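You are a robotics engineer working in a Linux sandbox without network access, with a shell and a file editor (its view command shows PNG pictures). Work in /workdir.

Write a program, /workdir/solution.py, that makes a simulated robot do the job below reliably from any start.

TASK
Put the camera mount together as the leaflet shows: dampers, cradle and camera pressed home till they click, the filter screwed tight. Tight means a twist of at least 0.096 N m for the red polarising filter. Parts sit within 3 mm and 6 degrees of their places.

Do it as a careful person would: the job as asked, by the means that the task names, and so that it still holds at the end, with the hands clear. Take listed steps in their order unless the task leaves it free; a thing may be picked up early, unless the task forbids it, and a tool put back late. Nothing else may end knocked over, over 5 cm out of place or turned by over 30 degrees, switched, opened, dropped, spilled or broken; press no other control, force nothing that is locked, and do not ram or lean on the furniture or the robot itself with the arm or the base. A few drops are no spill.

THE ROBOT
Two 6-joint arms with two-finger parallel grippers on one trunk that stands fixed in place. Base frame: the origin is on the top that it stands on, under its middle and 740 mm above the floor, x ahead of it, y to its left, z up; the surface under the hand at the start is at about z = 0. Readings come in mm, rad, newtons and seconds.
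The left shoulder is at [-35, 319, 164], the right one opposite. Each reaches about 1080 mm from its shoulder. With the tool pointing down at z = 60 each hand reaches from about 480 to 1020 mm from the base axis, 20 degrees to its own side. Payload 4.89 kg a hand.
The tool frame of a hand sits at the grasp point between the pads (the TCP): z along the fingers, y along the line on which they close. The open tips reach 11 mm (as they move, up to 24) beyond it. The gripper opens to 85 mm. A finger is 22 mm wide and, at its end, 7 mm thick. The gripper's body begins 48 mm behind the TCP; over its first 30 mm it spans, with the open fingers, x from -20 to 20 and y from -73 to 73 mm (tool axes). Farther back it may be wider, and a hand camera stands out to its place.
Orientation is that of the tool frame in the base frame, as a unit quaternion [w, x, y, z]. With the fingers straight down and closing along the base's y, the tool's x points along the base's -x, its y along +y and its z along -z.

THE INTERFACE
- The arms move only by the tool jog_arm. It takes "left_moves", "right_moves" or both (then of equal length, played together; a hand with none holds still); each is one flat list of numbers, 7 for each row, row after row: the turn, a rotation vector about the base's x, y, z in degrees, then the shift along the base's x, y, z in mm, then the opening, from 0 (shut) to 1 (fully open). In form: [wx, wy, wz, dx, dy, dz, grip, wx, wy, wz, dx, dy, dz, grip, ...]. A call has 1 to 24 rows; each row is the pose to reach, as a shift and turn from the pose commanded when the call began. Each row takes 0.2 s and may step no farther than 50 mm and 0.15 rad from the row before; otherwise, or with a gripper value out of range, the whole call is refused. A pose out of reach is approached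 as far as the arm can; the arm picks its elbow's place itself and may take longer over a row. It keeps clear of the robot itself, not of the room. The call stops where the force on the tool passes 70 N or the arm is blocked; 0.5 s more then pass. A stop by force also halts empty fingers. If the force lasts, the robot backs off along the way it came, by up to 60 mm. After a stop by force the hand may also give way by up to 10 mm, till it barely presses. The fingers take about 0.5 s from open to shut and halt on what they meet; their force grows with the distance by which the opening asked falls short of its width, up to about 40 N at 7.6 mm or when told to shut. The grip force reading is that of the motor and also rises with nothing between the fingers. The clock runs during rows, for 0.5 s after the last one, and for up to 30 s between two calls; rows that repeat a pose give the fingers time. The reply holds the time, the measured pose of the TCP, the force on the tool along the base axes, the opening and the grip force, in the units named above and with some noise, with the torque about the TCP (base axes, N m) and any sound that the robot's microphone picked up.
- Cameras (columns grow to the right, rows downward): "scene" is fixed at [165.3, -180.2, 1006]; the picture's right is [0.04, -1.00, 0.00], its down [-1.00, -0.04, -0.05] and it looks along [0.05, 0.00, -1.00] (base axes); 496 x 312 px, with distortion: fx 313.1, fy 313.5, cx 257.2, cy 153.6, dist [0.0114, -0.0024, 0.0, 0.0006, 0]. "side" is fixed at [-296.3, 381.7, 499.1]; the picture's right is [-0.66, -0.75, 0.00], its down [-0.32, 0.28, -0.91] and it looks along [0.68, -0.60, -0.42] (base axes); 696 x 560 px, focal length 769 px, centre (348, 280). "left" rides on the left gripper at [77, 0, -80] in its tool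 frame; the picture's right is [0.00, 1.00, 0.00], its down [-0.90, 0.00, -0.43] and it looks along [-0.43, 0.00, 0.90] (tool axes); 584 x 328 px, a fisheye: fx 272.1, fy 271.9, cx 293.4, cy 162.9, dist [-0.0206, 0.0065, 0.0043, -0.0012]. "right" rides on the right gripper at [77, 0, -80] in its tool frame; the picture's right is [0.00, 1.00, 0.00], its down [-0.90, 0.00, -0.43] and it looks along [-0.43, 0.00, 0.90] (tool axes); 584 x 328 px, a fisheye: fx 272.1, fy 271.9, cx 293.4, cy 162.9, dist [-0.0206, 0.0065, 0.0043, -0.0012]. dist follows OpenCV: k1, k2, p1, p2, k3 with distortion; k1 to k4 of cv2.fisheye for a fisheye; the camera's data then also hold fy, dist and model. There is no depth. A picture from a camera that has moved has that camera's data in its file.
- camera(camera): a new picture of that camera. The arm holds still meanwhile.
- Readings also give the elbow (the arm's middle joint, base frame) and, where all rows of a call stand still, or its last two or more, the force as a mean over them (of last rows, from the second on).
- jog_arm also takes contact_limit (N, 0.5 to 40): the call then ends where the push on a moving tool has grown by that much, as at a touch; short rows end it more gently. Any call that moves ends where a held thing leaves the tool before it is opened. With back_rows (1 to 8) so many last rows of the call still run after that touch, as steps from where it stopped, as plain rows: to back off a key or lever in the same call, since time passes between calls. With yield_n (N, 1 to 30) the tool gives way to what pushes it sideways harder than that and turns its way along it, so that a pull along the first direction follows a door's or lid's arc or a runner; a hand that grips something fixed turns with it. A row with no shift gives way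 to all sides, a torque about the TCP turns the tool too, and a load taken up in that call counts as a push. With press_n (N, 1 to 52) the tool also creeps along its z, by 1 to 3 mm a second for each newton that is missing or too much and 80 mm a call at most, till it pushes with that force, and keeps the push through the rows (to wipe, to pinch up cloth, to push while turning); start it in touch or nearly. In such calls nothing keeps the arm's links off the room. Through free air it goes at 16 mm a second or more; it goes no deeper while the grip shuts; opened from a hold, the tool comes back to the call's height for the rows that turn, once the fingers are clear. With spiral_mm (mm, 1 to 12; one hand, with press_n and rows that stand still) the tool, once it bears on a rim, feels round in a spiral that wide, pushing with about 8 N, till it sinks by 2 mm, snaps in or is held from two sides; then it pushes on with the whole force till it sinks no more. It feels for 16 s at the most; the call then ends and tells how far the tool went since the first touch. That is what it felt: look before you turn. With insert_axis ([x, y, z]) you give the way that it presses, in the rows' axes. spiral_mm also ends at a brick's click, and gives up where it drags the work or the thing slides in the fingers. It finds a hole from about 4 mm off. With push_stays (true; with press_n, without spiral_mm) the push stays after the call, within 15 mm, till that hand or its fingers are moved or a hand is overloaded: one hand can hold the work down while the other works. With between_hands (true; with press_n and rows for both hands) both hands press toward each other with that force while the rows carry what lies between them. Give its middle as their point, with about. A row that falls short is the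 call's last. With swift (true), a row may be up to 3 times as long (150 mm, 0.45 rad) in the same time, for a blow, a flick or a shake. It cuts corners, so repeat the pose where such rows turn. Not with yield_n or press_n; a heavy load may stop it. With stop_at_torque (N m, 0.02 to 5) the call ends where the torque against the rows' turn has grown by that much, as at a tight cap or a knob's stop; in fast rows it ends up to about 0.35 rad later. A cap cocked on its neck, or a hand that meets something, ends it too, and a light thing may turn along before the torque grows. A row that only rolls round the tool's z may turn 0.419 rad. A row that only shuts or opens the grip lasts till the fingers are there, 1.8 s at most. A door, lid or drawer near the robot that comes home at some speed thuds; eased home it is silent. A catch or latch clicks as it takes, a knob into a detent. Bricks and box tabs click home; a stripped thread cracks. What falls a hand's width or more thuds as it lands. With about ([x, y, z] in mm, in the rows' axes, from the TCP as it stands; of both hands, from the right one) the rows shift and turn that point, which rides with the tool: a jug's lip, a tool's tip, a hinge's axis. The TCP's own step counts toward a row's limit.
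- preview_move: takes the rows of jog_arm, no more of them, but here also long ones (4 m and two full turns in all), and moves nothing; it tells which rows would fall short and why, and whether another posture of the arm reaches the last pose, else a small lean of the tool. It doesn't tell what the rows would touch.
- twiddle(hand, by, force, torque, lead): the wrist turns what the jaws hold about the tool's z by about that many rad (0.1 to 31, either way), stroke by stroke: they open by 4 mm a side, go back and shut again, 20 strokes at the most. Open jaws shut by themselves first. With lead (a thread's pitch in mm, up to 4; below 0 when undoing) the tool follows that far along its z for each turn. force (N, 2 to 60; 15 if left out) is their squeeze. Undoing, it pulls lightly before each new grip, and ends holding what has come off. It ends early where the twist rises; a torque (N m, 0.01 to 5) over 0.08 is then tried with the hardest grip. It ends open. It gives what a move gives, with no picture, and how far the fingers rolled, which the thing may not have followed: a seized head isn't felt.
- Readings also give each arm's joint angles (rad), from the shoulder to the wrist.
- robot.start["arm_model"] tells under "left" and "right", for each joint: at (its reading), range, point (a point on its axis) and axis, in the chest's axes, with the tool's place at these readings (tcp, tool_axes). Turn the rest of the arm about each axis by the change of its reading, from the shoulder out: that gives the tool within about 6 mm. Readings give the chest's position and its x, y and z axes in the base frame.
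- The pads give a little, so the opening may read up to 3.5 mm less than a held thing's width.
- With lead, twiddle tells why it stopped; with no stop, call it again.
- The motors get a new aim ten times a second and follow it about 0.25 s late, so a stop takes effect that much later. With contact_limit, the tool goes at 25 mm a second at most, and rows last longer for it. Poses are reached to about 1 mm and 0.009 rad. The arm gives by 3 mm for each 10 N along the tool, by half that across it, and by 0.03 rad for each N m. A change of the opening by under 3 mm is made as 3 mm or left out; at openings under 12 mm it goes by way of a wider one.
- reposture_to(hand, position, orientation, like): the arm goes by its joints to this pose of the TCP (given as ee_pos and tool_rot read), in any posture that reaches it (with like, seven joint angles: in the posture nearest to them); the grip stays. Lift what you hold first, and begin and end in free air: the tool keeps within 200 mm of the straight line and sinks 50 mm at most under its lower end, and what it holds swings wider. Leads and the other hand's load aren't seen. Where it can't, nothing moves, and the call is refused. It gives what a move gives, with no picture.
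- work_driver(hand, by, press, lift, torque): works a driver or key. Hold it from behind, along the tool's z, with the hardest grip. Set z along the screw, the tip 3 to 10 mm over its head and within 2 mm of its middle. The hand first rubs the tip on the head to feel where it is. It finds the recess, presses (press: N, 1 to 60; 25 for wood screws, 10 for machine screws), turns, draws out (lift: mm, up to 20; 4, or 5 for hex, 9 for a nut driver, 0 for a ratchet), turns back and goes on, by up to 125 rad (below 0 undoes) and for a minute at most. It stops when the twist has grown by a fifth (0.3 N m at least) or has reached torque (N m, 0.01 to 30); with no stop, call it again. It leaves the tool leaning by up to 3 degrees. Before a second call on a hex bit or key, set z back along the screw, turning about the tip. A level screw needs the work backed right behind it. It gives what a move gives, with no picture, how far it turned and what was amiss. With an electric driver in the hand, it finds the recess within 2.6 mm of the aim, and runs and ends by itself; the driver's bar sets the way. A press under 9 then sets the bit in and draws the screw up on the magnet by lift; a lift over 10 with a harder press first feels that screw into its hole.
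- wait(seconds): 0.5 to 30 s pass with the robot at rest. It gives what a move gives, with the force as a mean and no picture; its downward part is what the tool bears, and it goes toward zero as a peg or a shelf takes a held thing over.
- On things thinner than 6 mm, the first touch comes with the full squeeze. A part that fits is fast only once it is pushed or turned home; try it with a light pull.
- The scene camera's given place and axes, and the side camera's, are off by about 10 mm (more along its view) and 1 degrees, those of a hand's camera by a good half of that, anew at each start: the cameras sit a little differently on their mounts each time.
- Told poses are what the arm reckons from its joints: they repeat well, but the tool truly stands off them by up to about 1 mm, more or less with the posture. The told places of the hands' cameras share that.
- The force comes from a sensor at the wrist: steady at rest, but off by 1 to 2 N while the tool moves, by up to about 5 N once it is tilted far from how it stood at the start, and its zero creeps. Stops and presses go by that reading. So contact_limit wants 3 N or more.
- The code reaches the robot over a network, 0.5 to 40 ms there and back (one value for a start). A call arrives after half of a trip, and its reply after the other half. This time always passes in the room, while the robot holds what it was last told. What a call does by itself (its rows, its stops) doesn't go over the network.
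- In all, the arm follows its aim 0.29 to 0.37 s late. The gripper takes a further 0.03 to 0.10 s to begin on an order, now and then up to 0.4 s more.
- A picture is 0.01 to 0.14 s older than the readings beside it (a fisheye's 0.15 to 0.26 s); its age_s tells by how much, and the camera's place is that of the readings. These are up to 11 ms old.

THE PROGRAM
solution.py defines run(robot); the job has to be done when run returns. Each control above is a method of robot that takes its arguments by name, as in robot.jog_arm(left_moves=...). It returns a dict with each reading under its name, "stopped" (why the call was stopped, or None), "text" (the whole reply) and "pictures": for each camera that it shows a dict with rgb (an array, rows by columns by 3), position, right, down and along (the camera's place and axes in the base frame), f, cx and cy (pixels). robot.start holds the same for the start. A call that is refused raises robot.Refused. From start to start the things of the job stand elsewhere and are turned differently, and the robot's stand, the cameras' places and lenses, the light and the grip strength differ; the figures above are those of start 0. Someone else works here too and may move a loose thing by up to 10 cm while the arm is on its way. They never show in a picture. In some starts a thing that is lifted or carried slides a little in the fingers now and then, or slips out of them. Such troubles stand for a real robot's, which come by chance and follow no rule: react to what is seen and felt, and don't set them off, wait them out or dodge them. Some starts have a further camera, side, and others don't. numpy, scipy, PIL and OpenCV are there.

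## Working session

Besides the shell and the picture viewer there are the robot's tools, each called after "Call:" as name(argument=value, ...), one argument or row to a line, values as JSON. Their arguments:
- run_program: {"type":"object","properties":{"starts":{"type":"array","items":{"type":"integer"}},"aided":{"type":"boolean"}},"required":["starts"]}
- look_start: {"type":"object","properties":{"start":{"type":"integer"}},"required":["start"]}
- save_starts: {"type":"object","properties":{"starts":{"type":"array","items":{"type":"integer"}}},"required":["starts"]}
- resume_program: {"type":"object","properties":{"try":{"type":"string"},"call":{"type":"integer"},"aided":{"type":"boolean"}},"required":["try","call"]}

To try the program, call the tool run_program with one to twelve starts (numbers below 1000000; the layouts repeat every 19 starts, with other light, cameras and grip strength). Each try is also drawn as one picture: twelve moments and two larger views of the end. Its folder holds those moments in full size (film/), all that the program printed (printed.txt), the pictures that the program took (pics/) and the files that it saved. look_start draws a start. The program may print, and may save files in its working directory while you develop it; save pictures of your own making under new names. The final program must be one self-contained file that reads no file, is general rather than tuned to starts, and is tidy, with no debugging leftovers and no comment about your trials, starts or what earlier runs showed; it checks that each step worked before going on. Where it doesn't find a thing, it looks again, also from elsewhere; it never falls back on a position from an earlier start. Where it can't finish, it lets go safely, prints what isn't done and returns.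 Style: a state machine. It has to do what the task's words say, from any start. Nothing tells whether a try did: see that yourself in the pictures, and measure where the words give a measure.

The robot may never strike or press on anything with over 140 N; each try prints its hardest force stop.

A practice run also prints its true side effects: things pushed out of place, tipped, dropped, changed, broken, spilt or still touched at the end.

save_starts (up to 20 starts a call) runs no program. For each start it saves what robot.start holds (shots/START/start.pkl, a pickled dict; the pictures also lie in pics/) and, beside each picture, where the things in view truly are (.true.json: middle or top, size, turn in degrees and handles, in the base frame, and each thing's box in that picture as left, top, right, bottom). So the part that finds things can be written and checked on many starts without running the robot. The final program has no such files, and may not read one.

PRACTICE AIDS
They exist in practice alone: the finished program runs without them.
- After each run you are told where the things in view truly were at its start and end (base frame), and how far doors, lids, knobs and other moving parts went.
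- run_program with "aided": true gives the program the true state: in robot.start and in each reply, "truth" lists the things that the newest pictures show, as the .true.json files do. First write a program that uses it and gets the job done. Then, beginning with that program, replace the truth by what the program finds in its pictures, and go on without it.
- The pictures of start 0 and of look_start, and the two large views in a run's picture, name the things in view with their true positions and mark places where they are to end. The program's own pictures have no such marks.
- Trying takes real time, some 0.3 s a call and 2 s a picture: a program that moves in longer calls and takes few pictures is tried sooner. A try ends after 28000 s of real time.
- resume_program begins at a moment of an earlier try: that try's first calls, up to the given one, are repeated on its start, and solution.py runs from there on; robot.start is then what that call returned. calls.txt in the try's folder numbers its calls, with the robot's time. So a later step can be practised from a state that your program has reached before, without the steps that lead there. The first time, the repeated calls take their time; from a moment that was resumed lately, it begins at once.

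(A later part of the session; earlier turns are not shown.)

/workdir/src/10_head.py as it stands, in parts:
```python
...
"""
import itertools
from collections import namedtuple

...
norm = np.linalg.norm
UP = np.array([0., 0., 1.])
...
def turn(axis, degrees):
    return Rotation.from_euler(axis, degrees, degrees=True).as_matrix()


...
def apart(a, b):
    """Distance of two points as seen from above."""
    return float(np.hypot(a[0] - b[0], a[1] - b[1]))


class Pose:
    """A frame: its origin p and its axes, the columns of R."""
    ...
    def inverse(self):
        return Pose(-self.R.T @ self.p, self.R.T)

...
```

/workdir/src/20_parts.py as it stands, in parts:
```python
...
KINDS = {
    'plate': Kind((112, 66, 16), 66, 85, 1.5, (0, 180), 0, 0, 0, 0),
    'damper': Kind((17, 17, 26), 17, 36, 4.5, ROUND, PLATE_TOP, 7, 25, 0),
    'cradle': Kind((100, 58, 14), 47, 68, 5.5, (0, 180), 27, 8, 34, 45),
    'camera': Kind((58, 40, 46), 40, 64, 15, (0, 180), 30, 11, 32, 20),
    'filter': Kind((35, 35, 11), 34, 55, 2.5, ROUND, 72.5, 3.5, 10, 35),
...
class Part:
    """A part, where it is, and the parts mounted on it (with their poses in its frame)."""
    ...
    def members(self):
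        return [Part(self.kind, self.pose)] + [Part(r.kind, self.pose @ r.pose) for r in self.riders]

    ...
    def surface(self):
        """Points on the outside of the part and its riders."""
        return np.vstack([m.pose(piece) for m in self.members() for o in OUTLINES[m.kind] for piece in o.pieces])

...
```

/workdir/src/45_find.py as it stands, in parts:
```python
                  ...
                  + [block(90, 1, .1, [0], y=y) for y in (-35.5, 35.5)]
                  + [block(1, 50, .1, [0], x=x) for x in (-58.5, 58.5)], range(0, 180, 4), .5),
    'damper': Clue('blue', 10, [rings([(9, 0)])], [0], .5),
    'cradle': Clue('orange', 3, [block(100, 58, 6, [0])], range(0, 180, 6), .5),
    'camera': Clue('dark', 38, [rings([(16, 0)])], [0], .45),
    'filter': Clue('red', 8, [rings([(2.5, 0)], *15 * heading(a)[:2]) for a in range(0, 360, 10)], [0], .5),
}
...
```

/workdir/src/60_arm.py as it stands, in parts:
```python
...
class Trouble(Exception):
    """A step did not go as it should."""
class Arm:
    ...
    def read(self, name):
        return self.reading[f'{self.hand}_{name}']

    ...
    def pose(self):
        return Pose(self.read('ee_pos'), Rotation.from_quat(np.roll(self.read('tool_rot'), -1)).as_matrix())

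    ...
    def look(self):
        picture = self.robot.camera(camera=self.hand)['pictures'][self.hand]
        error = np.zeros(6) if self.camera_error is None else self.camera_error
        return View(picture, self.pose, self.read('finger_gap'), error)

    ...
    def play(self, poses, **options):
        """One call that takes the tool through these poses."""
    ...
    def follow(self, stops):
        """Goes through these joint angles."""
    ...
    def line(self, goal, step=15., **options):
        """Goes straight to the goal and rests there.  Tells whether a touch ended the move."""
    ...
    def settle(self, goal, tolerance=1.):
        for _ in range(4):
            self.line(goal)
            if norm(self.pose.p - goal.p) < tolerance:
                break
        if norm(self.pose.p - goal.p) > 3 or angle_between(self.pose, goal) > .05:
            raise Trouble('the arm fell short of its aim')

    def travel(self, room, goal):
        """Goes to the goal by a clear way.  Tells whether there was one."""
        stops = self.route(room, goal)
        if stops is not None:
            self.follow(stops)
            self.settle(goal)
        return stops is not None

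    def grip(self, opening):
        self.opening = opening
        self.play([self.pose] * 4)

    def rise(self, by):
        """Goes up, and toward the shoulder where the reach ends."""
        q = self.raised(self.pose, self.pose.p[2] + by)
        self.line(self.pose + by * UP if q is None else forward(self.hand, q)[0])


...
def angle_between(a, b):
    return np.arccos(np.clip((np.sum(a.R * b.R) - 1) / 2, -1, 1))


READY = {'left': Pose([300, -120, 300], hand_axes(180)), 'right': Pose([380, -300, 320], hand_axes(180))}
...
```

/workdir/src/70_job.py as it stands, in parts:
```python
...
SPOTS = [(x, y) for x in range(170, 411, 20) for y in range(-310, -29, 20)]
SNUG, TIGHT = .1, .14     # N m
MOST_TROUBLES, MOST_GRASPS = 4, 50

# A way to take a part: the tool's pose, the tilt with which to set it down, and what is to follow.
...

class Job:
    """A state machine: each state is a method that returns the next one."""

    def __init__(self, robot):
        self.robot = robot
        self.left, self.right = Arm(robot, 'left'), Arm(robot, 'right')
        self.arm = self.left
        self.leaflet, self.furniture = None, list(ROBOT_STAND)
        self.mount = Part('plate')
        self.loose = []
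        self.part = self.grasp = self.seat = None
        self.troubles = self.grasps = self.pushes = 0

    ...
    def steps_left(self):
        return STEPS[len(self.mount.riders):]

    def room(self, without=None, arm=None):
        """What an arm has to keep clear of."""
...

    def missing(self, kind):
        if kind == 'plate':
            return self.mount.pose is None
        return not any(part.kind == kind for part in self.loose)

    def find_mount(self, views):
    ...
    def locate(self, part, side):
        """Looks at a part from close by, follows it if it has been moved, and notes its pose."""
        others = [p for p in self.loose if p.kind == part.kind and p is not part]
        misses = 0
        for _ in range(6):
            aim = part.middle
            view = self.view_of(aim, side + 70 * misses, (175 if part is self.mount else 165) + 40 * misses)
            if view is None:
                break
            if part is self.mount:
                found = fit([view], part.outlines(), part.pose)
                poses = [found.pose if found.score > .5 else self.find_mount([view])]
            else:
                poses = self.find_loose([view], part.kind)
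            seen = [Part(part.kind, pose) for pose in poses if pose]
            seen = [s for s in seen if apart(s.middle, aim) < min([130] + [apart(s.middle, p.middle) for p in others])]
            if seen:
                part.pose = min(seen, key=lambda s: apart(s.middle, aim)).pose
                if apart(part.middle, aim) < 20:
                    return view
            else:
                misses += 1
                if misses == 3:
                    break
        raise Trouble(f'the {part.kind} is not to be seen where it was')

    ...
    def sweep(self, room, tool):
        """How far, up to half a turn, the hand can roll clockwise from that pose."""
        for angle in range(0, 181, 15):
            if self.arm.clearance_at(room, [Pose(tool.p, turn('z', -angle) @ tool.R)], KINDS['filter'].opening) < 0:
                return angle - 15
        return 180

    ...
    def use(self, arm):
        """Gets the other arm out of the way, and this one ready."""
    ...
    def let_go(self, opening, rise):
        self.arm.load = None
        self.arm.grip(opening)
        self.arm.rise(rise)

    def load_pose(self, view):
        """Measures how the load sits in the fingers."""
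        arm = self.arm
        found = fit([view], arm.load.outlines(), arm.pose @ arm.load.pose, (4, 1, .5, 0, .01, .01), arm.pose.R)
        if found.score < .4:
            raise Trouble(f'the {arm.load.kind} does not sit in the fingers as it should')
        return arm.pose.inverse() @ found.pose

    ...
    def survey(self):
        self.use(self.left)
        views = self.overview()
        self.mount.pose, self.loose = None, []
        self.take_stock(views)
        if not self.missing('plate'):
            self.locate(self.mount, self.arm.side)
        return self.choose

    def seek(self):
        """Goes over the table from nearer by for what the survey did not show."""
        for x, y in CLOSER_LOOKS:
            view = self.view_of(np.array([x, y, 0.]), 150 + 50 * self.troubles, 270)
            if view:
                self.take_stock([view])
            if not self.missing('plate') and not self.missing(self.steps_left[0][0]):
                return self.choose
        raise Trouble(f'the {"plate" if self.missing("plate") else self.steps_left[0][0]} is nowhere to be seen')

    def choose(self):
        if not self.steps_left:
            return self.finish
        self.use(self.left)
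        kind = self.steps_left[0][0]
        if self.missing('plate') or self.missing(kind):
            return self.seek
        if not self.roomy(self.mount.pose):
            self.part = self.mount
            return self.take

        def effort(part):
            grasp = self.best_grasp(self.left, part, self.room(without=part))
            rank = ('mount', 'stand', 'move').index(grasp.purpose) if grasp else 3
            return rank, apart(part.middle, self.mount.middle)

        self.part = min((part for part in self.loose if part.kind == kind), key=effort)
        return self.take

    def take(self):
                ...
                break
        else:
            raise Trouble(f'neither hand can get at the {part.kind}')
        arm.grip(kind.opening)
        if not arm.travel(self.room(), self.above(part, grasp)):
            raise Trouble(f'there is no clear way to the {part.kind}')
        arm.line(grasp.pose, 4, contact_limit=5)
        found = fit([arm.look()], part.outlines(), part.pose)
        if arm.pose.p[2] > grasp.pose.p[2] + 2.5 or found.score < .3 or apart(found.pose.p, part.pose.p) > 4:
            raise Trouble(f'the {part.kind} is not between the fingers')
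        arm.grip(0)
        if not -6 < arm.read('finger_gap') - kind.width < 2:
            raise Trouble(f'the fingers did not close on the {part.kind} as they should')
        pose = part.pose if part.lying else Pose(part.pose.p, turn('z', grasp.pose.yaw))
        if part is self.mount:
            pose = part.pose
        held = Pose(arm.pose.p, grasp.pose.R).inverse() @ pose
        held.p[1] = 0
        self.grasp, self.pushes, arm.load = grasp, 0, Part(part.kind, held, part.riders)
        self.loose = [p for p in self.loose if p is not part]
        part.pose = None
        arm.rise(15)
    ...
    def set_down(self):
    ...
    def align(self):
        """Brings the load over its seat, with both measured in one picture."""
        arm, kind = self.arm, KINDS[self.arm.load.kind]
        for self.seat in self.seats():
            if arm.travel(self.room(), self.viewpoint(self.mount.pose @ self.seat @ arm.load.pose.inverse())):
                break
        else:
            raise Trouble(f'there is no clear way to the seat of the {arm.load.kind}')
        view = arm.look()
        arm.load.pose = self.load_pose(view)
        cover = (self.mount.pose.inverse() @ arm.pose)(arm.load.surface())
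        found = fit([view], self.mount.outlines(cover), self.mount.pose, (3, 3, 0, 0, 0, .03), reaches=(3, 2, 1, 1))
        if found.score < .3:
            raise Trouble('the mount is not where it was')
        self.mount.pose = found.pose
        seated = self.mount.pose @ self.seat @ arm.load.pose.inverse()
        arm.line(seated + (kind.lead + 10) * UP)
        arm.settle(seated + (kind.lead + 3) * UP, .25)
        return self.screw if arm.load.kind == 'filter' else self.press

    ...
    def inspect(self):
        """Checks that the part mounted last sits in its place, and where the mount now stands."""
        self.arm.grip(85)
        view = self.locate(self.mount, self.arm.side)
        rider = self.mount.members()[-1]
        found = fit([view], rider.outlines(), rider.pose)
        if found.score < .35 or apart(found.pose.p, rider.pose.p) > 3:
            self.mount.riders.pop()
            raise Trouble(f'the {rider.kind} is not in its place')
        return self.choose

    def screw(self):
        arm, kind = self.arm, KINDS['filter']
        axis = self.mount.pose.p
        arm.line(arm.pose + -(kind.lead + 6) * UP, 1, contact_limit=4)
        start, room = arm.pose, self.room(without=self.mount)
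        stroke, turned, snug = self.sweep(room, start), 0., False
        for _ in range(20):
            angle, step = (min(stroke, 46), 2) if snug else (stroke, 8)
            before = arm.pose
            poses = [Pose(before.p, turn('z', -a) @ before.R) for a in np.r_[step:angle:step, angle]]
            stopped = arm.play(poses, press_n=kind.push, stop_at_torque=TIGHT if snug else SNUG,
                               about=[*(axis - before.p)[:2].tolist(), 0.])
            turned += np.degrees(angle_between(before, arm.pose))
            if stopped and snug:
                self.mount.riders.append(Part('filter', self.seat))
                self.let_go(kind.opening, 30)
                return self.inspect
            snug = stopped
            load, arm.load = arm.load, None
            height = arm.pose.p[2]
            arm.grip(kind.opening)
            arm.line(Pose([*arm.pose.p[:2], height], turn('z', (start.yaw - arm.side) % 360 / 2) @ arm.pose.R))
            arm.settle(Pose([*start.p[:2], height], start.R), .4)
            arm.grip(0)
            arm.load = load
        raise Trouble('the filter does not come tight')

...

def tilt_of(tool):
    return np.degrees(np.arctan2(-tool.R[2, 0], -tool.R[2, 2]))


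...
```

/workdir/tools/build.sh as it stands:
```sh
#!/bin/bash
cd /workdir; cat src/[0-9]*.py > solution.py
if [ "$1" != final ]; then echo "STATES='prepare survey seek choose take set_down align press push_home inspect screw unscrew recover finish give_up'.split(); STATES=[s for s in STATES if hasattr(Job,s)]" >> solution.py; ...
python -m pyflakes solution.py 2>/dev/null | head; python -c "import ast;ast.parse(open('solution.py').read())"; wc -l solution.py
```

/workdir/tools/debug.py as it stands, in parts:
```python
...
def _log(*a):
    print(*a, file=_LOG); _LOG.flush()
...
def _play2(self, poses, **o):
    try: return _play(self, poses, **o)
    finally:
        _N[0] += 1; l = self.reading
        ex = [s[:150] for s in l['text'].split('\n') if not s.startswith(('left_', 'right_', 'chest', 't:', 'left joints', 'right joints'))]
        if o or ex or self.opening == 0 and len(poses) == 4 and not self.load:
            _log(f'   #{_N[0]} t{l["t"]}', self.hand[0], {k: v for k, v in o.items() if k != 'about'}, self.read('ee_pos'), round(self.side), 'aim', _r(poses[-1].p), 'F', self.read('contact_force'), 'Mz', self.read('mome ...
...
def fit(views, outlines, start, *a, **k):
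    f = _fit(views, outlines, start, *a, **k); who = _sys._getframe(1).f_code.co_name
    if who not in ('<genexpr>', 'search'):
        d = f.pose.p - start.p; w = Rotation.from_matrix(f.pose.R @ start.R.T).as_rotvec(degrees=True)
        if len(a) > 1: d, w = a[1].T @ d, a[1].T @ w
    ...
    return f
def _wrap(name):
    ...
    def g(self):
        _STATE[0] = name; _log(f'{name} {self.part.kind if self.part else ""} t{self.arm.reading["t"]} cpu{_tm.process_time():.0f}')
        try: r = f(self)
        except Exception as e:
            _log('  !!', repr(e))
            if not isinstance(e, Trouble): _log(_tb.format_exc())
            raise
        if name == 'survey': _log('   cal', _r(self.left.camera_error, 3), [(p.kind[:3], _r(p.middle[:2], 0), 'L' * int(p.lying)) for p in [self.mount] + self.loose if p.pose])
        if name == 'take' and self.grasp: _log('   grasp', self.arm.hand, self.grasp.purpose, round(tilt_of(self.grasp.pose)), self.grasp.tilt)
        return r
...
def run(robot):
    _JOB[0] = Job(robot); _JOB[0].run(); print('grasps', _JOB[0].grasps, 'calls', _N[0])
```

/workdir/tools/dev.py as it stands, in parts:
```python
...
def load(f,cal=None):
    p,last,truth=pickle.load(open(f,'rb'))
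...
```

View /workdir/v/a.png

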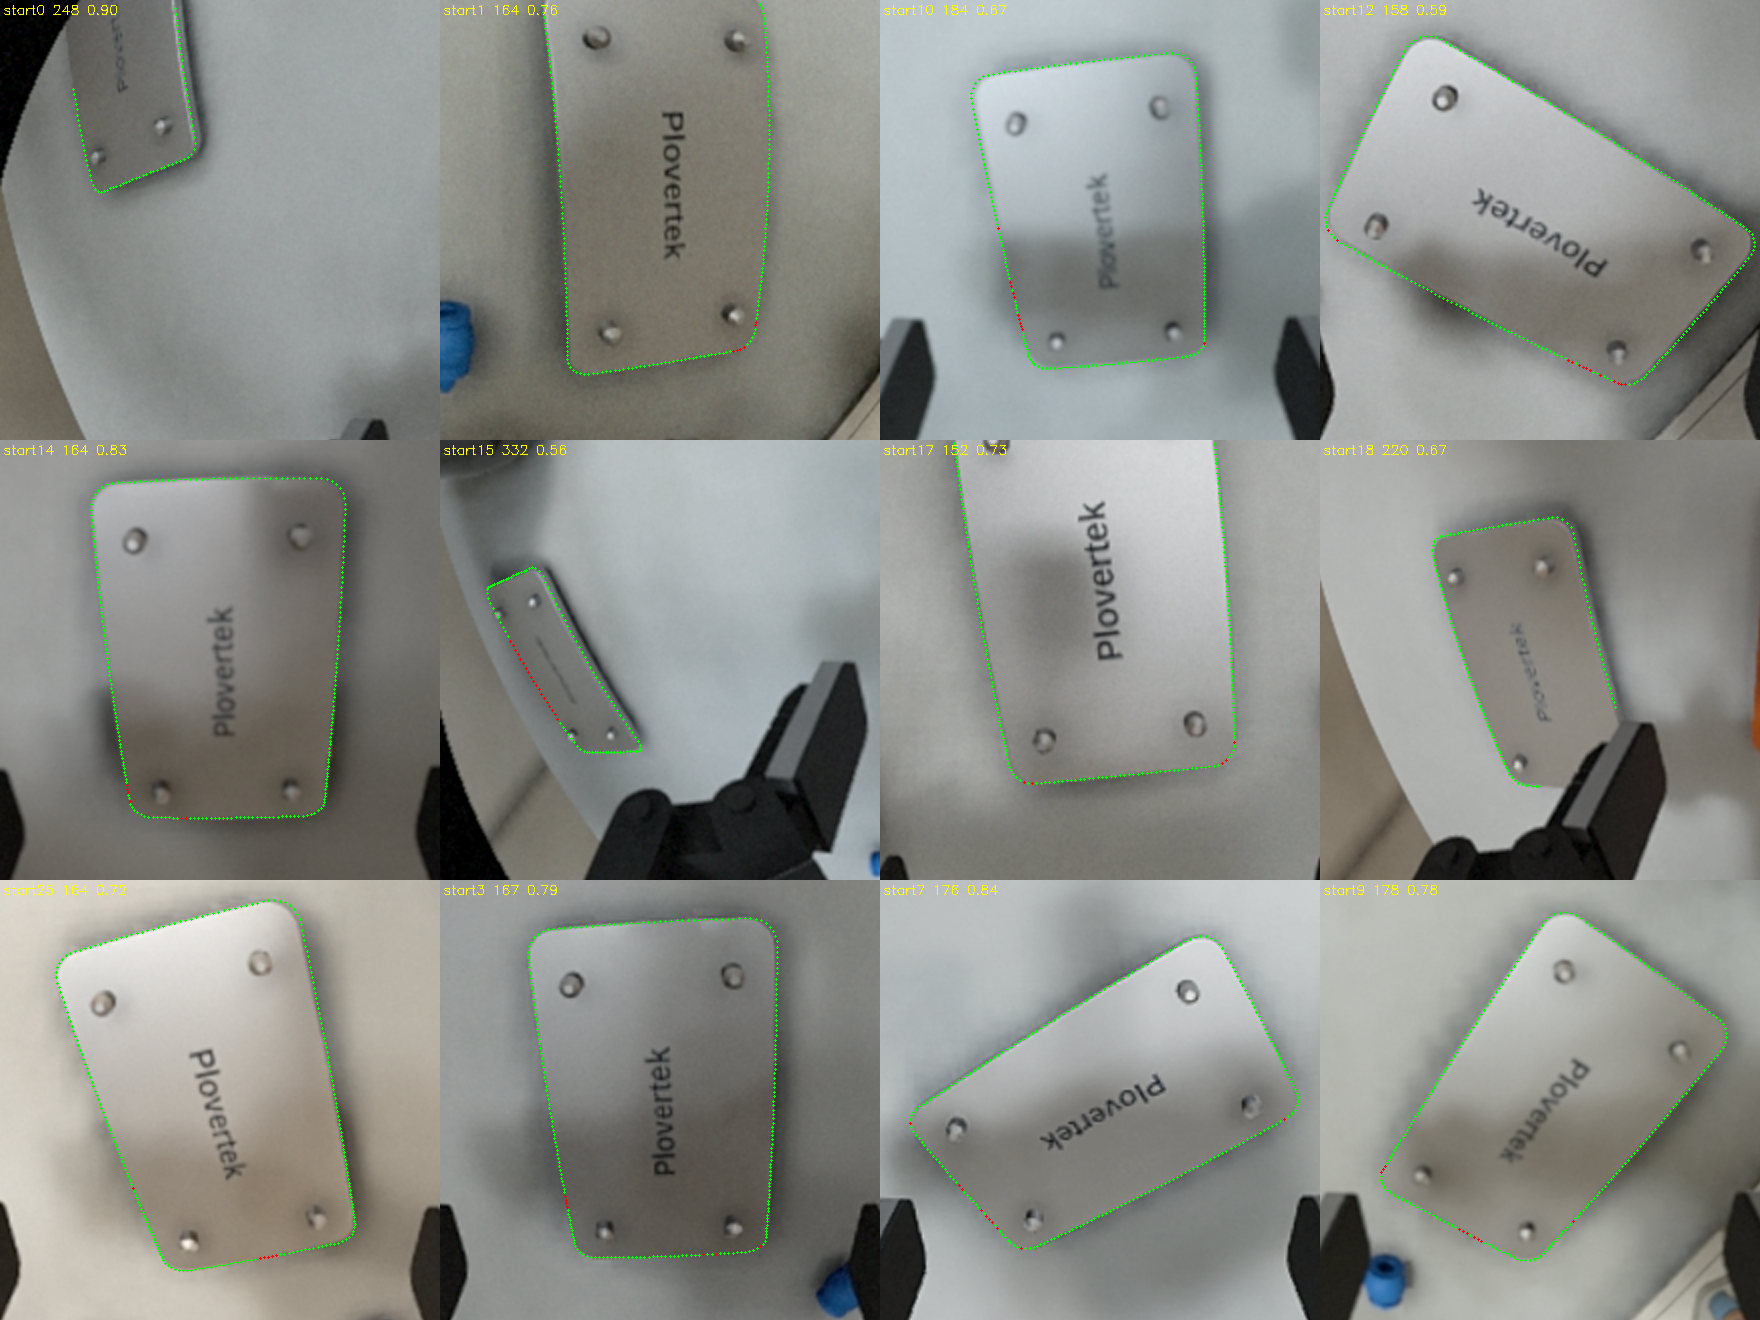

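```bash
cd /workdir && cat > /tmp/e.py <<'E'
import sys; sys.path.insert(0,'tools'); from sub import sub
s=open('src/70_job.py').read()
a=s.index('    def screw(self):'); b=s.index('def tilt_of(tool):')
s=s[:a]+'''    def engage(self):
        """Sets the filter on the lens."""
        arm, kind = self.arm, KINDS['filter']
        if not arm.line(arm.pose + -(kind.lead + 9) * UP, 1, contact_limit=4):
            raise Trouble('the filter does not meet the lens')
        self.mount.riders.append(Part('filter', self.seat + UP))
        self.thread, arm.load = Thread(arm.load.pose, arm.side), None
        return self.screw

    def screw(self):
        """One stroke on the filter: a quick one until it is snug, then a slow one that tightens it."""
        arm, thread, before = self.arm, self.thread, self.arm.pose
        angle = self.sweep(self.room(without=self.mount), before)
        angle, step, torque = (min(angle, 46), 2, TIGHT) if thread.snug else (angle, 8, SNUG)
        poses = [Pose(before.p, turn('z', -a) @ before.R) for a in np.r_[step:angle:step, angle]]
        stopped = arm.play(poses, press_n=thread.push, stop_at_torque=torque, about=(before.R @ thread.hold.p).tolist())
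        stopped = stopped and 'torque' in arm.reading['stopped']
        thread.turned += np.degrees(angle_between(before, arm.pose))
        thread.strokes += 1
        if stopped and thread.snug:
            self.mount.riders[-1].pose, self.thread = self.seat, None
            self.let_go(KINDS['filter'].opening, 30)
            return self.inspect
        if thread.strokes > MOST_STROKES:
            return self.give_up
        if thread.snug or stopped:
            thread.push = min(thread.push + 2, 16)
        thread.snug = stopped
        return self.regrip

    def regrip(self):
        """Takes a new hold on the filter."""
        arm, kind = self.arm, KINDS['filter']

        def tool():
            return Pose(self.mount.members()[-1].pose.p, turn('z', self.thread.side)) @ rest

        rest = self.thread.hold.inverse()
        rest = Pose([0, 0, 0], turn('z', -rest.yaw)) @ rest
        arm.grip(kind.opening)
        if norm(arm.pose.p - tool().p) < 10:
            arm.follow([inverse(arm.hand, tool())])
        elif not arm.travel(self.room(), tool() + 30 * UP):
            raise Trouble('there is no clear way to the filter')
        arm.settle(tool())
        self.track_mount(arm.look())
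        arm.settle(tool(), .4)
        self.close_on('filter')
        return self.screw

    def recover(self):
        """Gets the hand empty and clear, and starts anew from a survey."""
        self.free_hand()
        return self.survey

    def finish(self):
        self.arm.travel(self.room(), READY['left'])
        print('The camera mount is put together.')

    def give_up(self):
        for attempt in (self.free_hand, self.lower_load, self.free_hand):
            with contextlib.suppress(Trouble, self.robot.Refused):
                attempt()
        undone = [f'mounting a {kind}' for kind, _ in self.steps_left] + ['tightening the filter'] * bool(self.thread)
        print('Not done:', ', '.join(undone) or 'the last check')


'''+s[b:]
open('src/70_job.py','w').write(s)
sub('import itertools\n','import contextlib\nimport itertools\n',
'''SNUG, TIGHT = .1, .14     # N m
MOST_TROUBLES, MOST_GRASPS = 4, 50
''','''SNUG, TIGHT = .1, .18     # N m
MOST_TROUBLES, MOST_GRASPS, MOST_STROKES = 4, 16, 24     # for any one step
''','''class Job:
''','''class Thread:
    """How far the filter is screwed on, and how it is held for that."""

    def __init__(self, hold, side):
        self.hold, self.side = hold, side
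        self.push, self.turned, self.strokes, self.snug = KINDS['filter'].push, 0., 0, False


class Job:
''','''self.part = self.grasp = self.seat = None''','''self.part = self.grasp = self.seat = self.thread = None''',
'''        if not self.steps_left:
            return self.finish
        self.use(self.left)
        kind = self.steps_left[0][0]
        if self.missing('plate') or self.missing(kind):
            return self.seek
''','''        self.use(self.left)
        if self.wanted():
            return self.seek
        if not self.steps_left:
            return self.regrip if self.thread else self.finish
''','''for part in self.loose if part.kind == kind), key=effort)''','''for part in self.loose if part.kind == self.steps_left[0][0]), key=effort)''',
'''    def missing(self, kind):
        if kind == 'plate':
            return self.mount.pose is None
        return not any(part.kind == kind for part in self.loose)
''','''    def wanted(self):
        """The part that the next step needs and whose place is not known, if any."""
        if self.mount.pose is None:
            return 'plate'
        return next((kind for kind, _ in self.steps_left[:1] if all(part.kind != kind for part in self.loose)), None)
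''','''        if not self.missing('plate'):
            self.locate''','''        if self.mount.pose:
            self.locate''',
'''            if not self.missing('plate') and not self.missing(self.steps_left[0][0]):
                return self.choose
        raise Trouble(f'the {"plate" if self.missing("plate") else self.steps_left[0][0]} is nowhere to be seen')
''','''            if not self.wanted():
                return self.choose
        raise Trouble(f'the {self.wanted()} is nowhere to be seen')
''','''found.pose if found.score > .5 else''','''found.pose if found.score > .42 else''',
'''    def load_pose(self, view):''','''    def free_hand(self):
        arm = self.arm
        if arm.load:
            arm.rise(max(0, 100 - arm.pose.p[2]))
            self.set_down()
        else:
            self.let_go(max(arm.opening, min(85, arm.read('finger_gap') + 20)), max(0, 130 - arm.pose.p[2]))

    def lower_load(self):
        """Rests the load on whatever is under it."""
        if self.arm.load:
            self.arm.line(Pose([*self.arm.pose.p[:2], 15], self.arm.pose.R), 4, contact_limit=4)
            self.arm.load = None

    def close_on(self, name):
        self.arm.grip(0)
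        if not -6 < self.arm.read('finger_gap') - KINDS[name].width < 2.5:
            raise Trouble(f'the fingers did not close on the {name} as they should')

    def track_mount(self, view, *covers):
        """Refines the mount's pose from a picture in which it should be where it was."""
        outlines = self.mount.outlines(*(self.mount.pose.inverse()(cover) for cover in covers))
        found = fit([view], outlines, self.mount.pose, (3, 3, 0, 0, 0, .05), reaches=(3, 2, 1, 1))
        if found.score < .3:
            raise Trouble('the mount is not where it was')
        self.mount.pose = found.pose

    def load_pose(self, view):''',
'''        cover = (self.mount.pose.inverse() @ arm.pose)(arm.load.surface())
        found = fit([view], self.mount.outlines(cover), self.mount.pose, (3, 3, 0, 0, 0, .03), reaches=(3, 2, 1, 1))
        if found.score < .3:
            raise Trouble('the mount is not where it was')
        self.mount.pose = found.pose
''','''        self.track_mount(view, arm.pose(arm.load.surface()))
''','''return self.screw if arm.load.kind == 'filter' else self.press''','''return self.engage if arm.load.kind == 'filter' else self.press''',
'''        arm.grip(0)
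        if not -6 < arm.read('finger_gap') - kind.width < 2:
            raise Trouble(f'the fingers did not close on the {part.kind} as they should')
''','''        self.close_on(part.kind)
''','''found.score < .3 or apart(found.pose.p, part.pose.p) > 4''','''found.score < .25 or apart(found.pose.p, part.pose.p) > 5''',
'''        view = self.locate(self.mount, self.arm.side)
        rider = self.mount.members()[-1]
        found = fit([view], rider.outlines(), rider.pose)
        if found.score < .35 or apart(found.pose.p, rider.pose.p) > 3:
            self.mount.riders.pop()
            raise Trouble(f'the {rider.kind} is not in its place')
        return self.choose
''','''        for swing in (0, 90, 90):
            view = self.locate(self.mount, self.arm.side + swing)
            rider = self.mount.members()[-1]
            found = fit([view], rider.outlines(), rider.pose)
            if found.score > .35 and apart(found.pose.p, rider.pose.p) < 3:
                self.troubles = self.grasps = 0
                return self.choose
        raise Trouble(f'the {self.mount.riders.pop().kind} is not in its place')
''',
"range(0, 180, 4), .5)","range(0, 180, 4), .45)","range(0, 180, 6), .5)","range(0, 180, 6), .45)","range(0, 360, 10)], [0], .5)","range(0, 360, 10)], [0], .42)")
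s=open('tools/build.sh').read().replace('screw unscrew','engage screw regrip unscrew'); open('tools/build.sh','w').write(s)
s=open('tools/debug.py').read().replace("ex = [s[:150] for s","ex = [s.replace('the force on the tool changed by as much as was asked','TOUCH').split('; the commanded')[0][:150] for s")
s=s.replace("        if name == 'take' and","        if name == 'screw' and self.thread: _log('   turned', round(self.thread.turned))\n        if name == 'take' and")
s=s.replace("print('grasps', _JOB[0].grasps, 'calls', _N[0])","pass")
open('tools/debug.py','w').write(s)
E
python /tmp/e.py; tools/build.sh
```

```text
1353 solution.py
```

Call:
run_program(
  starts=[0,1,2,3,4,5],
  aided=true,
)

```text
start 0: the program crashed; ended at 469 s after 280 calls; force stops 0; side effects: mount cradle is still touched; picture: runs/017_start0/film.png
truly, at the start (base frame, mm): mount plate middle [251.0, -387.0, 8.0], turned -174.0 degrees; blue rubber damper middle [438.0, 35.0, 8.0], turned 82.0 degrees; blue rubber damper middle [411.0, -29.0, 8.0], turned 68.0 degrees; blue rubber damper middle [434.0, -301.0, 8.0], turned -149.0 degrees; blue rubber damper middle [203.0, 89.0, 8.0], turned 166.0 degrees; orange camera cradle middle [200.0, -185.0, 7.0], turned 169.0 degrees; white survey camera middle [371.0, -215.0, 23.0], turned -87.0 degrees; red polarising filter middle [384.0, -111.0, 6.0], turned -37.0 degrees; camera mount leaflet middle [632.0, -170.0, 133.0], turned -90.0 degrees; scrap tray middle [368.0, 150.0, 12.0], turned 0.0 degrees
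truly, at the end (base frame, mm): mount plate middle [250.0, -311.0, 8.0], turned 156.0 degrees; blue rubber damper middle [220.0, -276.0, 22.0], turned -175.0 degrees; blue rubber damper middle [204.0, -314.0, 22.0], turned 65.0 degrees; blue rubber damper middle [279.0, -347.0, 22.0], turned -96.0 degrees; orange camera cradle middle [291.0, -328.0, 52.0], turned 156.0 degrees; white survey camera middle [371.0, -215.0, 23.0], turned -87.0 degrees; red polarising filter middle [384.0, -111.0, 6.0], turned -37.0 degrees; camera mount leaflet middle [632.0, -170.0, 133.0], turned -90.0 degrees
Trouble: the damper slipped out of the fingers
Traceback (most recent call last):
  File "solution.py", line 1353, in run
    _JOB[0] = Job(robot); _JOB[0].run(); pass
                          ~~~~~~~~~~~^^
  File "solution.py", line 815, in run
    state = state()
  File "solution.py", line 1341, in g
    try: r = f(self)
             ~^^^^^^
  File "solution.py", line 1192, in align
    self.track_mount(view, arm.pose(arm.load.surface()))
    ~~~~~~~~~~~~~~~~^^^^^^^^^^^^^^^^^^^^^^^^^^^^^^^^^^^^
  File "solution.py", line 1070, in track_mount
    found = fit([view], outlines, self.mount.pose, (3, 3, 0, 0, 0, .05), reaches=(3, 2, 1, 1))
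  File "solution.py", line 1331, in fit
    f = _fit(views, outlines, start, *a, **k); who = _sys._getframe(1).f_code.co_name
  File "solution.py", line 390, in fit
    edges, counts = zip(*(find_edges(v, o, moved(amounts), reach) for v in views for o in outlines))
                    ~~~^^^^^^^^^^^^^^^^^^^^^^^^^^^^^^^^^^^^^^^^^^^^^^^^^^^^^^^^^^^^^^^^^^^^^^^^^^^^^
  File "solution.py", line 390, in <genexpr>
    edges, counts = zip(*(find_edges(v, o, moved(amounts), reach) for v in views for o in outlines))
                          ~~~~~~~~~~^^^^^^^^^^^^^^^^^^^^^^^^^^^^^
  File "solution.py", line 351, in find_edges
    profile = view.sample(view.channel[outline.channel], across)
  File "solution.py", line 229, in sample
    values = cv2.remap(image.astype(np.float32), uv[..., 0], uv[..., 1], cv2.INTER_LINEAR, borderValue=np.nan)
cv2.error: OpenCV(4.12.0) /io/opencv/modules/imgproc/src/imgwarp.cpp:1703: error: (-215:Assertion failed) !_map1.empty() in function 'remap'

start 1: the program crashed; ended at 393 s after 240 calls; force stops 0; side effects: mount cradle is still touched; picture: runs/017_start1/film.png
truly, at the start (base frame, mm): mount plate middle [341.0, -248.0, 8.0], turned -54.0 degrees; blue rubber damper middle [362.0, -354.0, 8.0], turned 122.0 degrees; blue rubber damper middle [136.0, -222.0, 8.0], turned -32.0 degrees; blue rubber damper middle [314.0, -139.0, 8.0], turned -80.0 degrees; blue rubber damper middle [255.0, -13.0, 8.0], turned -157.0 degrees; orange camera cradle middle [428.0, -75.0, 7.0], turned 168.0 degrees; white survey camera middle [230.0, -161.0, 23.0], turned 8.0 degrees; red polarising filter middle [477.0, -359.0, 6.0], turned 145.0 degrees; camera mount leaflet middle [624.0, -154.0, 133.0], turned -89.0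 degrees; scrap tray middle [368.0, 150.0, 12.0], turned 0.0 degrees
truly, at the end (base frame, mm): mount plate middle [342.0, -250.0, 8.0], turned -55.0 degrees; blue rubber damper middle [349.0, -295.0, 22.0], turned -55.0 degrees; blue rubber damper middle [336.0, -204.0, 22.0], turned 115.0 degrees; blue rubber damper middle [301.0, -228.0, 22.0], turned 97.0 degrees; blue rubber damper middle [383.0, -271.0, 22.0], turned -86.0 degrees; orange camera cradle middle [368.0, -287.0, 46.0], turned 125.0 degrees; white survey camera middle [230.0, -161.0, 23.0], turned 8.0 degrees; red polarising filter middle [477.0, -359.0, 6.0], turned 145.0 degrees; camera mount leaflet middle [624.0, -154.0, 133.0], turned -89.0 degrees; scrap tray middle [368.0, 150.0, 12.0], turned 0.0 degrees
Traceback (most recent call last):
  File "solution.py", line 1353, in run
    _JOB[0] = Job(robot); _JOB[0].run(); pass
                          ~~~~~~~~~~~^^
  File "solution.py", line 815, in run
    state = state()
  File "solution.py", line 1341, in g
    try: r = f(self)
             ~^^^^^^
  File "solution.py", line 1192, in align
    self.track_mount(view, arm.pose(arm.load.surface()))
    ~~~~~~~~~~~~~~~~^^^^^^^^^^^^^^^^^^^^^^^^^^^^^^^^^^^^
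  File "solution.py", line 1070, in track_mount
    found = fit([view], outlines, self.mount.pose, (3, 3, 0, 0, 0, .05), reaches=(3, 2, 1, 1))
  File "solution.py", line 1331, in fit
    f = _fit(views, outlines, start, *a, **k); who = _sys._getframe(1).f_code.co_name
  File "solution.py", line 390, in fit
    edges, counts = zip(*(find_edges(v, o, moved(amounts), reach) for v in views for o in outlines))
                    ~~~^^^^^^^^^^^^^^^^^^^^^^^^^^^^^^^^^^^^^^^^^^^^^^^^^^^^^^^^^^^^^^^^^^^^^^^^^^^^^
  File "solution.py", line 390, in <genexpr>
    edges, counts = zip(*(find_edges(v, o, moved(amounts), reach) for v in views for o in outlines))
                          ~~~~~~~~~~^^^^^^^^^^^^^^^^^^^^^^^^^^^^^
  File "solution.py", line 351, in find_edges
    profile = view.sample(view.channel[outline.channel], across)
  File "solution.py", line 229, in sample
    values = cv2.remap(image.astype(np.float32), uv[..., 0], uv[..., 1], cv2.INTER_LINEAR, borderValue=np.nan)
cv2.error: OpenCV(4.12.0) /io/opencv/modules/imgproc/src/imgwarp.cpp:1703: error: (-215:Assertion failed) !_map1.empty() in function 'remap'

start 2: the program ran to its end; ended at 438 s after 268 calls; force stops 0; side effects: none; picture: runs/017_start2/film.png
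truly, at the start (base frame, mm): mount plate middle [374.0, -265.0, 8.0], turned 60.0 degrees; blue rubber damper middle [251.0, -92.0, 8.0], turned 157.0 degrees; blue rubber damper middle [169.0, -105.0, 8.0], turned 146.0 degrees; blue rubber damper middle [168.0, -156.0, 8.0], turned 68.0 degrees; blue rubber damper middle [391.0, -19.0, 8.0], turned 52.0 degrees; orange camera cradle middle [399.0, -114.0, 7.0], turned 163.0 degrees; white survey camera middle [235.0, -185.0, 23.0], turned -98.0 degrees; red polarising filter middle [309.0, -434.0, 6.0], turned 0.0 degrees; camera mount leaflet middle [617.0, -158.0, 133.0], turned -86.0 degrees; scrap tray middle [368.0, 100.0, 12.0], turned 0.0 degrees; yellow spinner cone middle [338.0, 300.0, 116.0], turned -90.0 degrees; knurled propeller nut middle [338.0, 300.0, 96.0], turned -90.0 degrees; blue clamp washer middle [338.0, 300.0, 85.0], turned -90.0 degrees; new propeller middle [338.0, 300.0, 76.0], turned -90.0 degrees
truly, at the end (base frame, mm): mount plate middle [374.0, -265.0, 8.0], turned 60.0 degrees; blue rubber damper middle [377.0, -219.0, 22.0], turned 30.0 degrees; blue rubber damper middle [169.0, -105.0, 8.0], turned 146.0 degrees; blue rubber damper middle [147.0, -122.0, 8.0], turned 86.0 degrees; blue rubber damper middle [413.0, -240.0, 22.0], turned 94.0 degrees; orange camera cradle middle [317.0, -115.0, 7.0], turned 161.0 degrees; white survey camera middle [235.0, -186.0, 23.0], turned -98.0 degrees; red polarising filter middle [309.0, -434.0, 6.0], turned 0.0 degrees; scrap tray middle [368.0, 100.0, 12.0], turned 0.0 degrees; camera mount leaflet middle [617.0, -158.0, 133.0], turned -86.0 degrees; new propeller middle [338.0, 300.0, 76.0], turned -90.0 degrees
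Trouble: something is in the way under the damper
Trouble: something is in the way under the damper
Trouble: the damper slipped out of the fingers
Trouble: neither hand can get at the damper
Trouble: neither hand can get at the damper
Trouble: neither hand can get at the damper
Trouble: neither hand can get at the damper
Not done: mounting a damper, mounting a damper, mounting a cradle, mounting a camera, mounting a filter

start 3: the program crashed; ended at 364 s after 221 calls; force stops 0; side effects: mount cradle is still touched; picture: runs/017_start3/film.png
truly, at the start (base frame, mm): mount plate middle [226.0, -191.0, 8.0], turned 123.0 degrees; blue rubber damper middle [325.0, -219.0, 8.0], turned -91.0 degrees; blue rubber damper middle [202.0, -64.0, 8.0], turned -62.0 degrees; blue rubber damper middle [104.0, -38.0, 8.0], turned 153.0 degrees; blue rubber damper middle [380.0, 0.0, 8.0], turned -25.0 degrees; orange camera cradle middle [359.0, -103.0, 7.0], turned -164.0 degrees; white survey camera middle [255.0, -385.0, 23.0], turned 39.0 degrees; red polarising filter middle [385.0, -268.0, 6.0], turned 168.0 degrees; camera mount leaflet middle [631.0, -136.0, 133.0], turned -91.0 degrees; scrap tray middle [368.0, 150.0, 12.0], turned 0.0 degrees; yellow spinner cone middle [338.0, 350.0, 116.0], turned -90.0 degrees; knurled propeller nut middle [338.0, 350.0, 96.0], turned -90.0 degrees; blue clamp washer middle [338.0, 350.0, 85.0], turned -90.0 degrees; new propeller middle [338.0, 350.0, 76.0], turned -90.0 degrees; thruster leaflet middle [632.0, 350.0, 133.0], turned -90.0 degrees
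truly, at the end (base frame, mm): mount plate middle [228.0, -192.0, 8.0], turned 123.0 degrees; blue rubber damper middle [188.0, -169.0, 22.0], turned 119.0 degrees; blue rubber damper middle [224.0, -146.0, 22.0], turned 81.0 degrees; blue rubber damper middle [268.0, -215.0, 22.0], turned -63.0 degrees; blue rubber damper middle [233.0, -238.0, 22.0], turned -48.0 degrees; orange camera cradle middle [254.0, -229.0, 51.0], turned 123.0 degrees; white survey camera middle [255.0, -385.0, 23.0], turned 39.0 degrees; red polarising filter middle [385.0, -268.0, 6.0], turned 168.0 degrees; camera mount leaflet middle [631.0, -136.0, 133.0], turned -91.0 degrees; scrap tray middle [368.0, 150.0, 12.0], turned 0.0 degrees
Traceback (most recent call last):
  File "solution.py", line 1353, in run
    _JOB[0] = Job(robot); _JOB[0].run(); pass
                          ~~~~~~~~~~~^^
  File "solution.py", line 815, in run
    state = state()
  File "solution.py", line 1341, in g
    try: r = f(self)
             ~^^^^^^
  File "solution.py", line 1192, in align
    self.track_mount(view, arm.pose(arm.load.surface()))
    ~~~~~~~~~~~~~~~~^^^^^^^^^^^^^^^^^^^^^^^^^^^^^^^^^^^^
  File "solution.py", line 1070, in track_mount
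    found = fit([view], outlines, self.mount.pose, (3, 3, 0, 0, 0, .05), reaches=(3, 2, 1, 1))
  File "solution.py", line 1331, in fit
    f = _fit(views, outlines, start, *a, **k); who = _sys._getframe(1).f_code.co_name
  File "solution.py", line 390, in fit
    edges, counts = zip(*(find_edges(v, o, moved(amounts), reach) for v in views for o in outlines))
                    ~~~^^^^^^^^^^^^^^^^^^^^^^^^^^^^^^^^^^^^^^^^^^^^^^^^^^^^^^^^^^^^^^^^^^^^^^^^^^^^^
  File "solution.py", line 390, in <genexpr>
    edges, counts = zip(*(find_edges(v, o, moved(amounts), reach) for v in views for o in outlines))
                          ~~~~~~~~~~^^^^^^^^^^^^^^^^^^^^^^^^^^^^^
  File "solution.py", line 351, in find_edges
    profile = view.sample(view.channel[outline.channel], across)
  File "solution.py", line 229, in sample
    values = cv2.remap(image.astype(np.float32), uv[..., 0], uv[..., 1], cv2.INTER_LINEAR, borderValue=np.nan)
cv2.error: OpenCV(4.12.0) /io/opencv/modules/imgproc/src/imgwarp.cpp:1703: error: (-215:Assertion failed) !_map1.empty() in function 'remap'

start 4: the program crashed; ended at 459 s after 280 calls; force stops 0; side effects: mount cradle is still touched; picture: runs/017_start4/film.png
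truly, at the start (base frame, mm): mount plate middle [289.0, -324.0, 8.0], turned -167.0 degrees; blue rubber damper middle [190.0, -95.0, 8.0], turned 9.0 degrees; blue rubber damper middle [390.0, -283.0, 8.0], turned -178.0 degrees; blue rubber damper middle [472.0, -192.0, 8.0], turned -90.0 degrees; blue rubber damper middle [362.0, -62.0, 8.0], turned -33.0 degrees; orange camera cradle middle [407.0, 29.0, 7.0], turned -26.0 degrees; white survey camera middle [366.0, -139.0, 23.0], turned 155.0 degrees; red polarising filter middle [356.0, -232.0, 6.0], turned -142.0 degrees; camera mount leaflet middle [607.0, -155.0, 133.0], turned -89.0 degrees; scrap tray middle [368.0, 150.0, 12.0], turned 0.0 degrees; yellow spinner cone middle [338.0, 350.0, 116.0], turned -90.0 degrees; knurled propeller nut middle [338.0, 350.0, 96.0], turned -90.0 degrees; blue clamp washer middle [338.0, 350.0, 85.0], turned -90.0 degrees; new propeller middle [338.0, 350.0, 76.0], turned -90.0 degrees; thruster leaflet middle [632.0, 350.0, 133.0], turned -90.0 degrees
truly, at the end (base frame, mm): mount plate middle [288.0, -308.0, 8.0], turned 134.0 degrees; blue rubber damper middle [332.0, -323.0, 22.0], turned 7.0 degrees; blue rubber damper middle [245.0, -294.0, 22.0], turned -3.0 degrees; blue rubber damper middle [275.0, -264.0, 22.0], turned 97.0 degrees; blue rubber damper middle [302.0, -352.0, 22.0], turned -66.0 degrees; orange camera cradle middle [320.0, -341.0, 53.0], turned -46.0 degrees; white survey camera middle [366.0, -139.0, 23.0], turned 155.0 degrees; red polarising filter middle [296.0, -187.0, 6.0], turned -146.0 degrees; camera mount leaflet middle [607.0, -155.0, 133.0], turned -89.0 degrees
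Trouble: the damper slipped out of the fingers
Traceback (most recent call last):
  File "solution.py", line 1353, in run
    _JOB[0] = Job(robot); _JOB[0].run(); pass
                          ~~~~~~~~~~~^^
  File "solution.py", line 815, in run
    state = state()
  File "solution.py", line 1341, in g
    try: r = f(self)
             ~^^^^^^
  File "solution.py", line 1192, in align
    self.track_mount(view, arm.pose(arm.load.surface()))
    ~~~~~~~~~~~~~~~~^^^^^^^^^^^^^^^^^^^^^^^^^^^^^^^^^^^^
  File "solution.py", line 1070, in track_mount
    found = fit([view], outlines, self.mount.pose, (3, 3, 0, 0, 0, .05), reaches=(3, 2, 1, 1))
  File "solution.py", line 1331, in fit
    f = _fit(views, outlines, start, *a, **k); who = _sys._getframe(1).f_code.co_name
  File "solution.py", line 390, in fit
    edges, counts = zip(*(find_edges(v, o, moved(amounts), reach) for v in views for o in outlines))
                    ~~~^^^^^^^^^^^^^^^^^^^^^^^^^^^^^^^^^^^^^^^^^^^^^^^^^^^^^^^^^^^^^^^^^^^^^^^^^^^^^
  File "solution.py", line 390, in <genexpr>
    edges, counts = zip(*(find_edges(v, o, moved(amounts), reach) for v in views for o in outlines))
                          ~~~~~~~~~~^^^^^^^^^^^^^^^^^^^^^^^^^^^^^
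  File "solution.py", line 351, in find_edges
    profile = view.sample(view.channel[outline.channel], across)
  File "solution.py", line 229, in sample
    values = cv2.remap(image.astype(np.float32), uv[..., 0], uv[..., 1], cv2.INTER_LINEAR, borderValue=np.nan)
cv2.error: OpenCV(4.12.0) /io/opencv/modules/imgproc/src/imgwarp.cpp:1703: error: (-215:Assertion failed) !_map1.empty() in function 'remap'

start 5: the program crashed; ended at 387 s after 237 calls; force stops 0; side effects: mount cradle is still touched; picture: runs/017_start5/film.png
truly, at the start (base frame, mm): mount plate middle [209.0, -298.0, 8.0], turned -25.0 degrees; blue rubber damper middle [395.0, -265.0, 8.0], turned -122.0 degrees; blue rubber damper middle [394.0, -120.0, 8.0], turned 44.0 degrees; blue rubber damper middle [251.0, -179.0, 8.0], turned -135.0 degrees; blue rubber damper middle [467.0, -88.0, 8.0], turned 18.0 degrees; orange camera cradle middle [322.0, -45.0, 7.0], turned 161.0 degrees; white survey camera middle [474.0, -245.0, 23.0], turned -78.0 degrees; red polarising filter middle [315.0, -264.0, 6.0], turned 167.0 degrees; camera mount leaflet middle [628.0, -173.0, 133.0], turned -90.0 degrees; scrap tray middle [368.0, 150.0, 12.0], turned 0.0 degrees; yellow spinner cone middle [338.0, 350.0, 116.0], turned -90.0 degrees
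truly, at the end (base frame, mm): mount plate middle [211.0, -291.0, 8.0], turned 6.0 degrees; blue rubber damper middle [168.0, -274.0, 22.0], turned 40.0 degrees; blue rubber damper middle [250.0, -266.0, 22.0], turned 87.0 degrees; blue rubber damper middle [172.0, -316.0, 22.0], turned 153.0 degrees; blue rubber damper middle [254.0, -308.0, 22.0], turned 30.0 degrees; orange camera cradle middle [256.0, -287.0, 53.0], turned -174.0 degrees; white survey camera middle [474.0, -245.0, 23.0], turned -78.0 degrees; red polarising filter middle [315.0, -264.0, 6.0], turned 167.0 degrees; camera mount leaflet middle [628.0, -173.0, 133.0], turned -90.0 degrees
Traceback (most recent call last):
  File "solution.py", line 1353, in run
    _JOB[0] = Job(robot); _JOB[0].run(); pass
                          ~~~~~~~~~~~^^
  File "solution.py", line 815, in run
    state = state()
  File "solution.py", line 1341, in g
    try: r = f(self)
             ~^^^^^^
  File "solution.py", line 1192, in align
    self.track_mount(view, arm.pose(arm.load.surface()))
    ~~~~~~~~~~~~~~~~^^^^^^^^^^^^^^^^^^^^^^^^^^^^^^^^^^^^
  File "solution.py", line 1070, in track_mount
    found = fit([view], outlines, self.mount.pose, (3, 3, 0, 0, 0, .05), reaches=(3, 2, 1, 1))
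  File "solution.py", line 1331, in fit
    f = _fit(views, outlines, start, *a, **k); who = _sys._getframe(1).f_code.co_name
  File "solution.py", line 390, in fit
    edges, counts = zip(*(find_edges(v, o, moved(amounts), reach) for v in views for o in outlines))
                    ~~~^^^^^^^^^^^^^^^^^^^^^^^^^^^^^^^^^^^^^^^^^^^^^^^^^^^^^^^^^^^^^^^^^^^^^^^^^^^^^
  File "solution.py", line 390, in <genexpr>
    edges, counts = zip(*(find_edges(v, o, moved(amounts), reach) for v in views for o in outlines))
                          ~~~~~~~~~~^^^^^^^^^^^^^^^^^^^^^^^^^^^^^
  File "solution.py", line 351, in find_edges
    profile = view.sample(view.channel[outline.channel], across)
  File "solution.py", line 229, in sample
    values = cv2.remap(image.astype(np.float32), uv[..., 0], uv[..., 1], cv2.INTER_LINEAR, borderValue=np.nan)
cv2.error: OpenCV(4.12.0) /io/opencv/modules/imgproc/src/imgwarp.cpp:1703: error: (-215:Assertion failed) !_map1.empty() in function 'remap'
```

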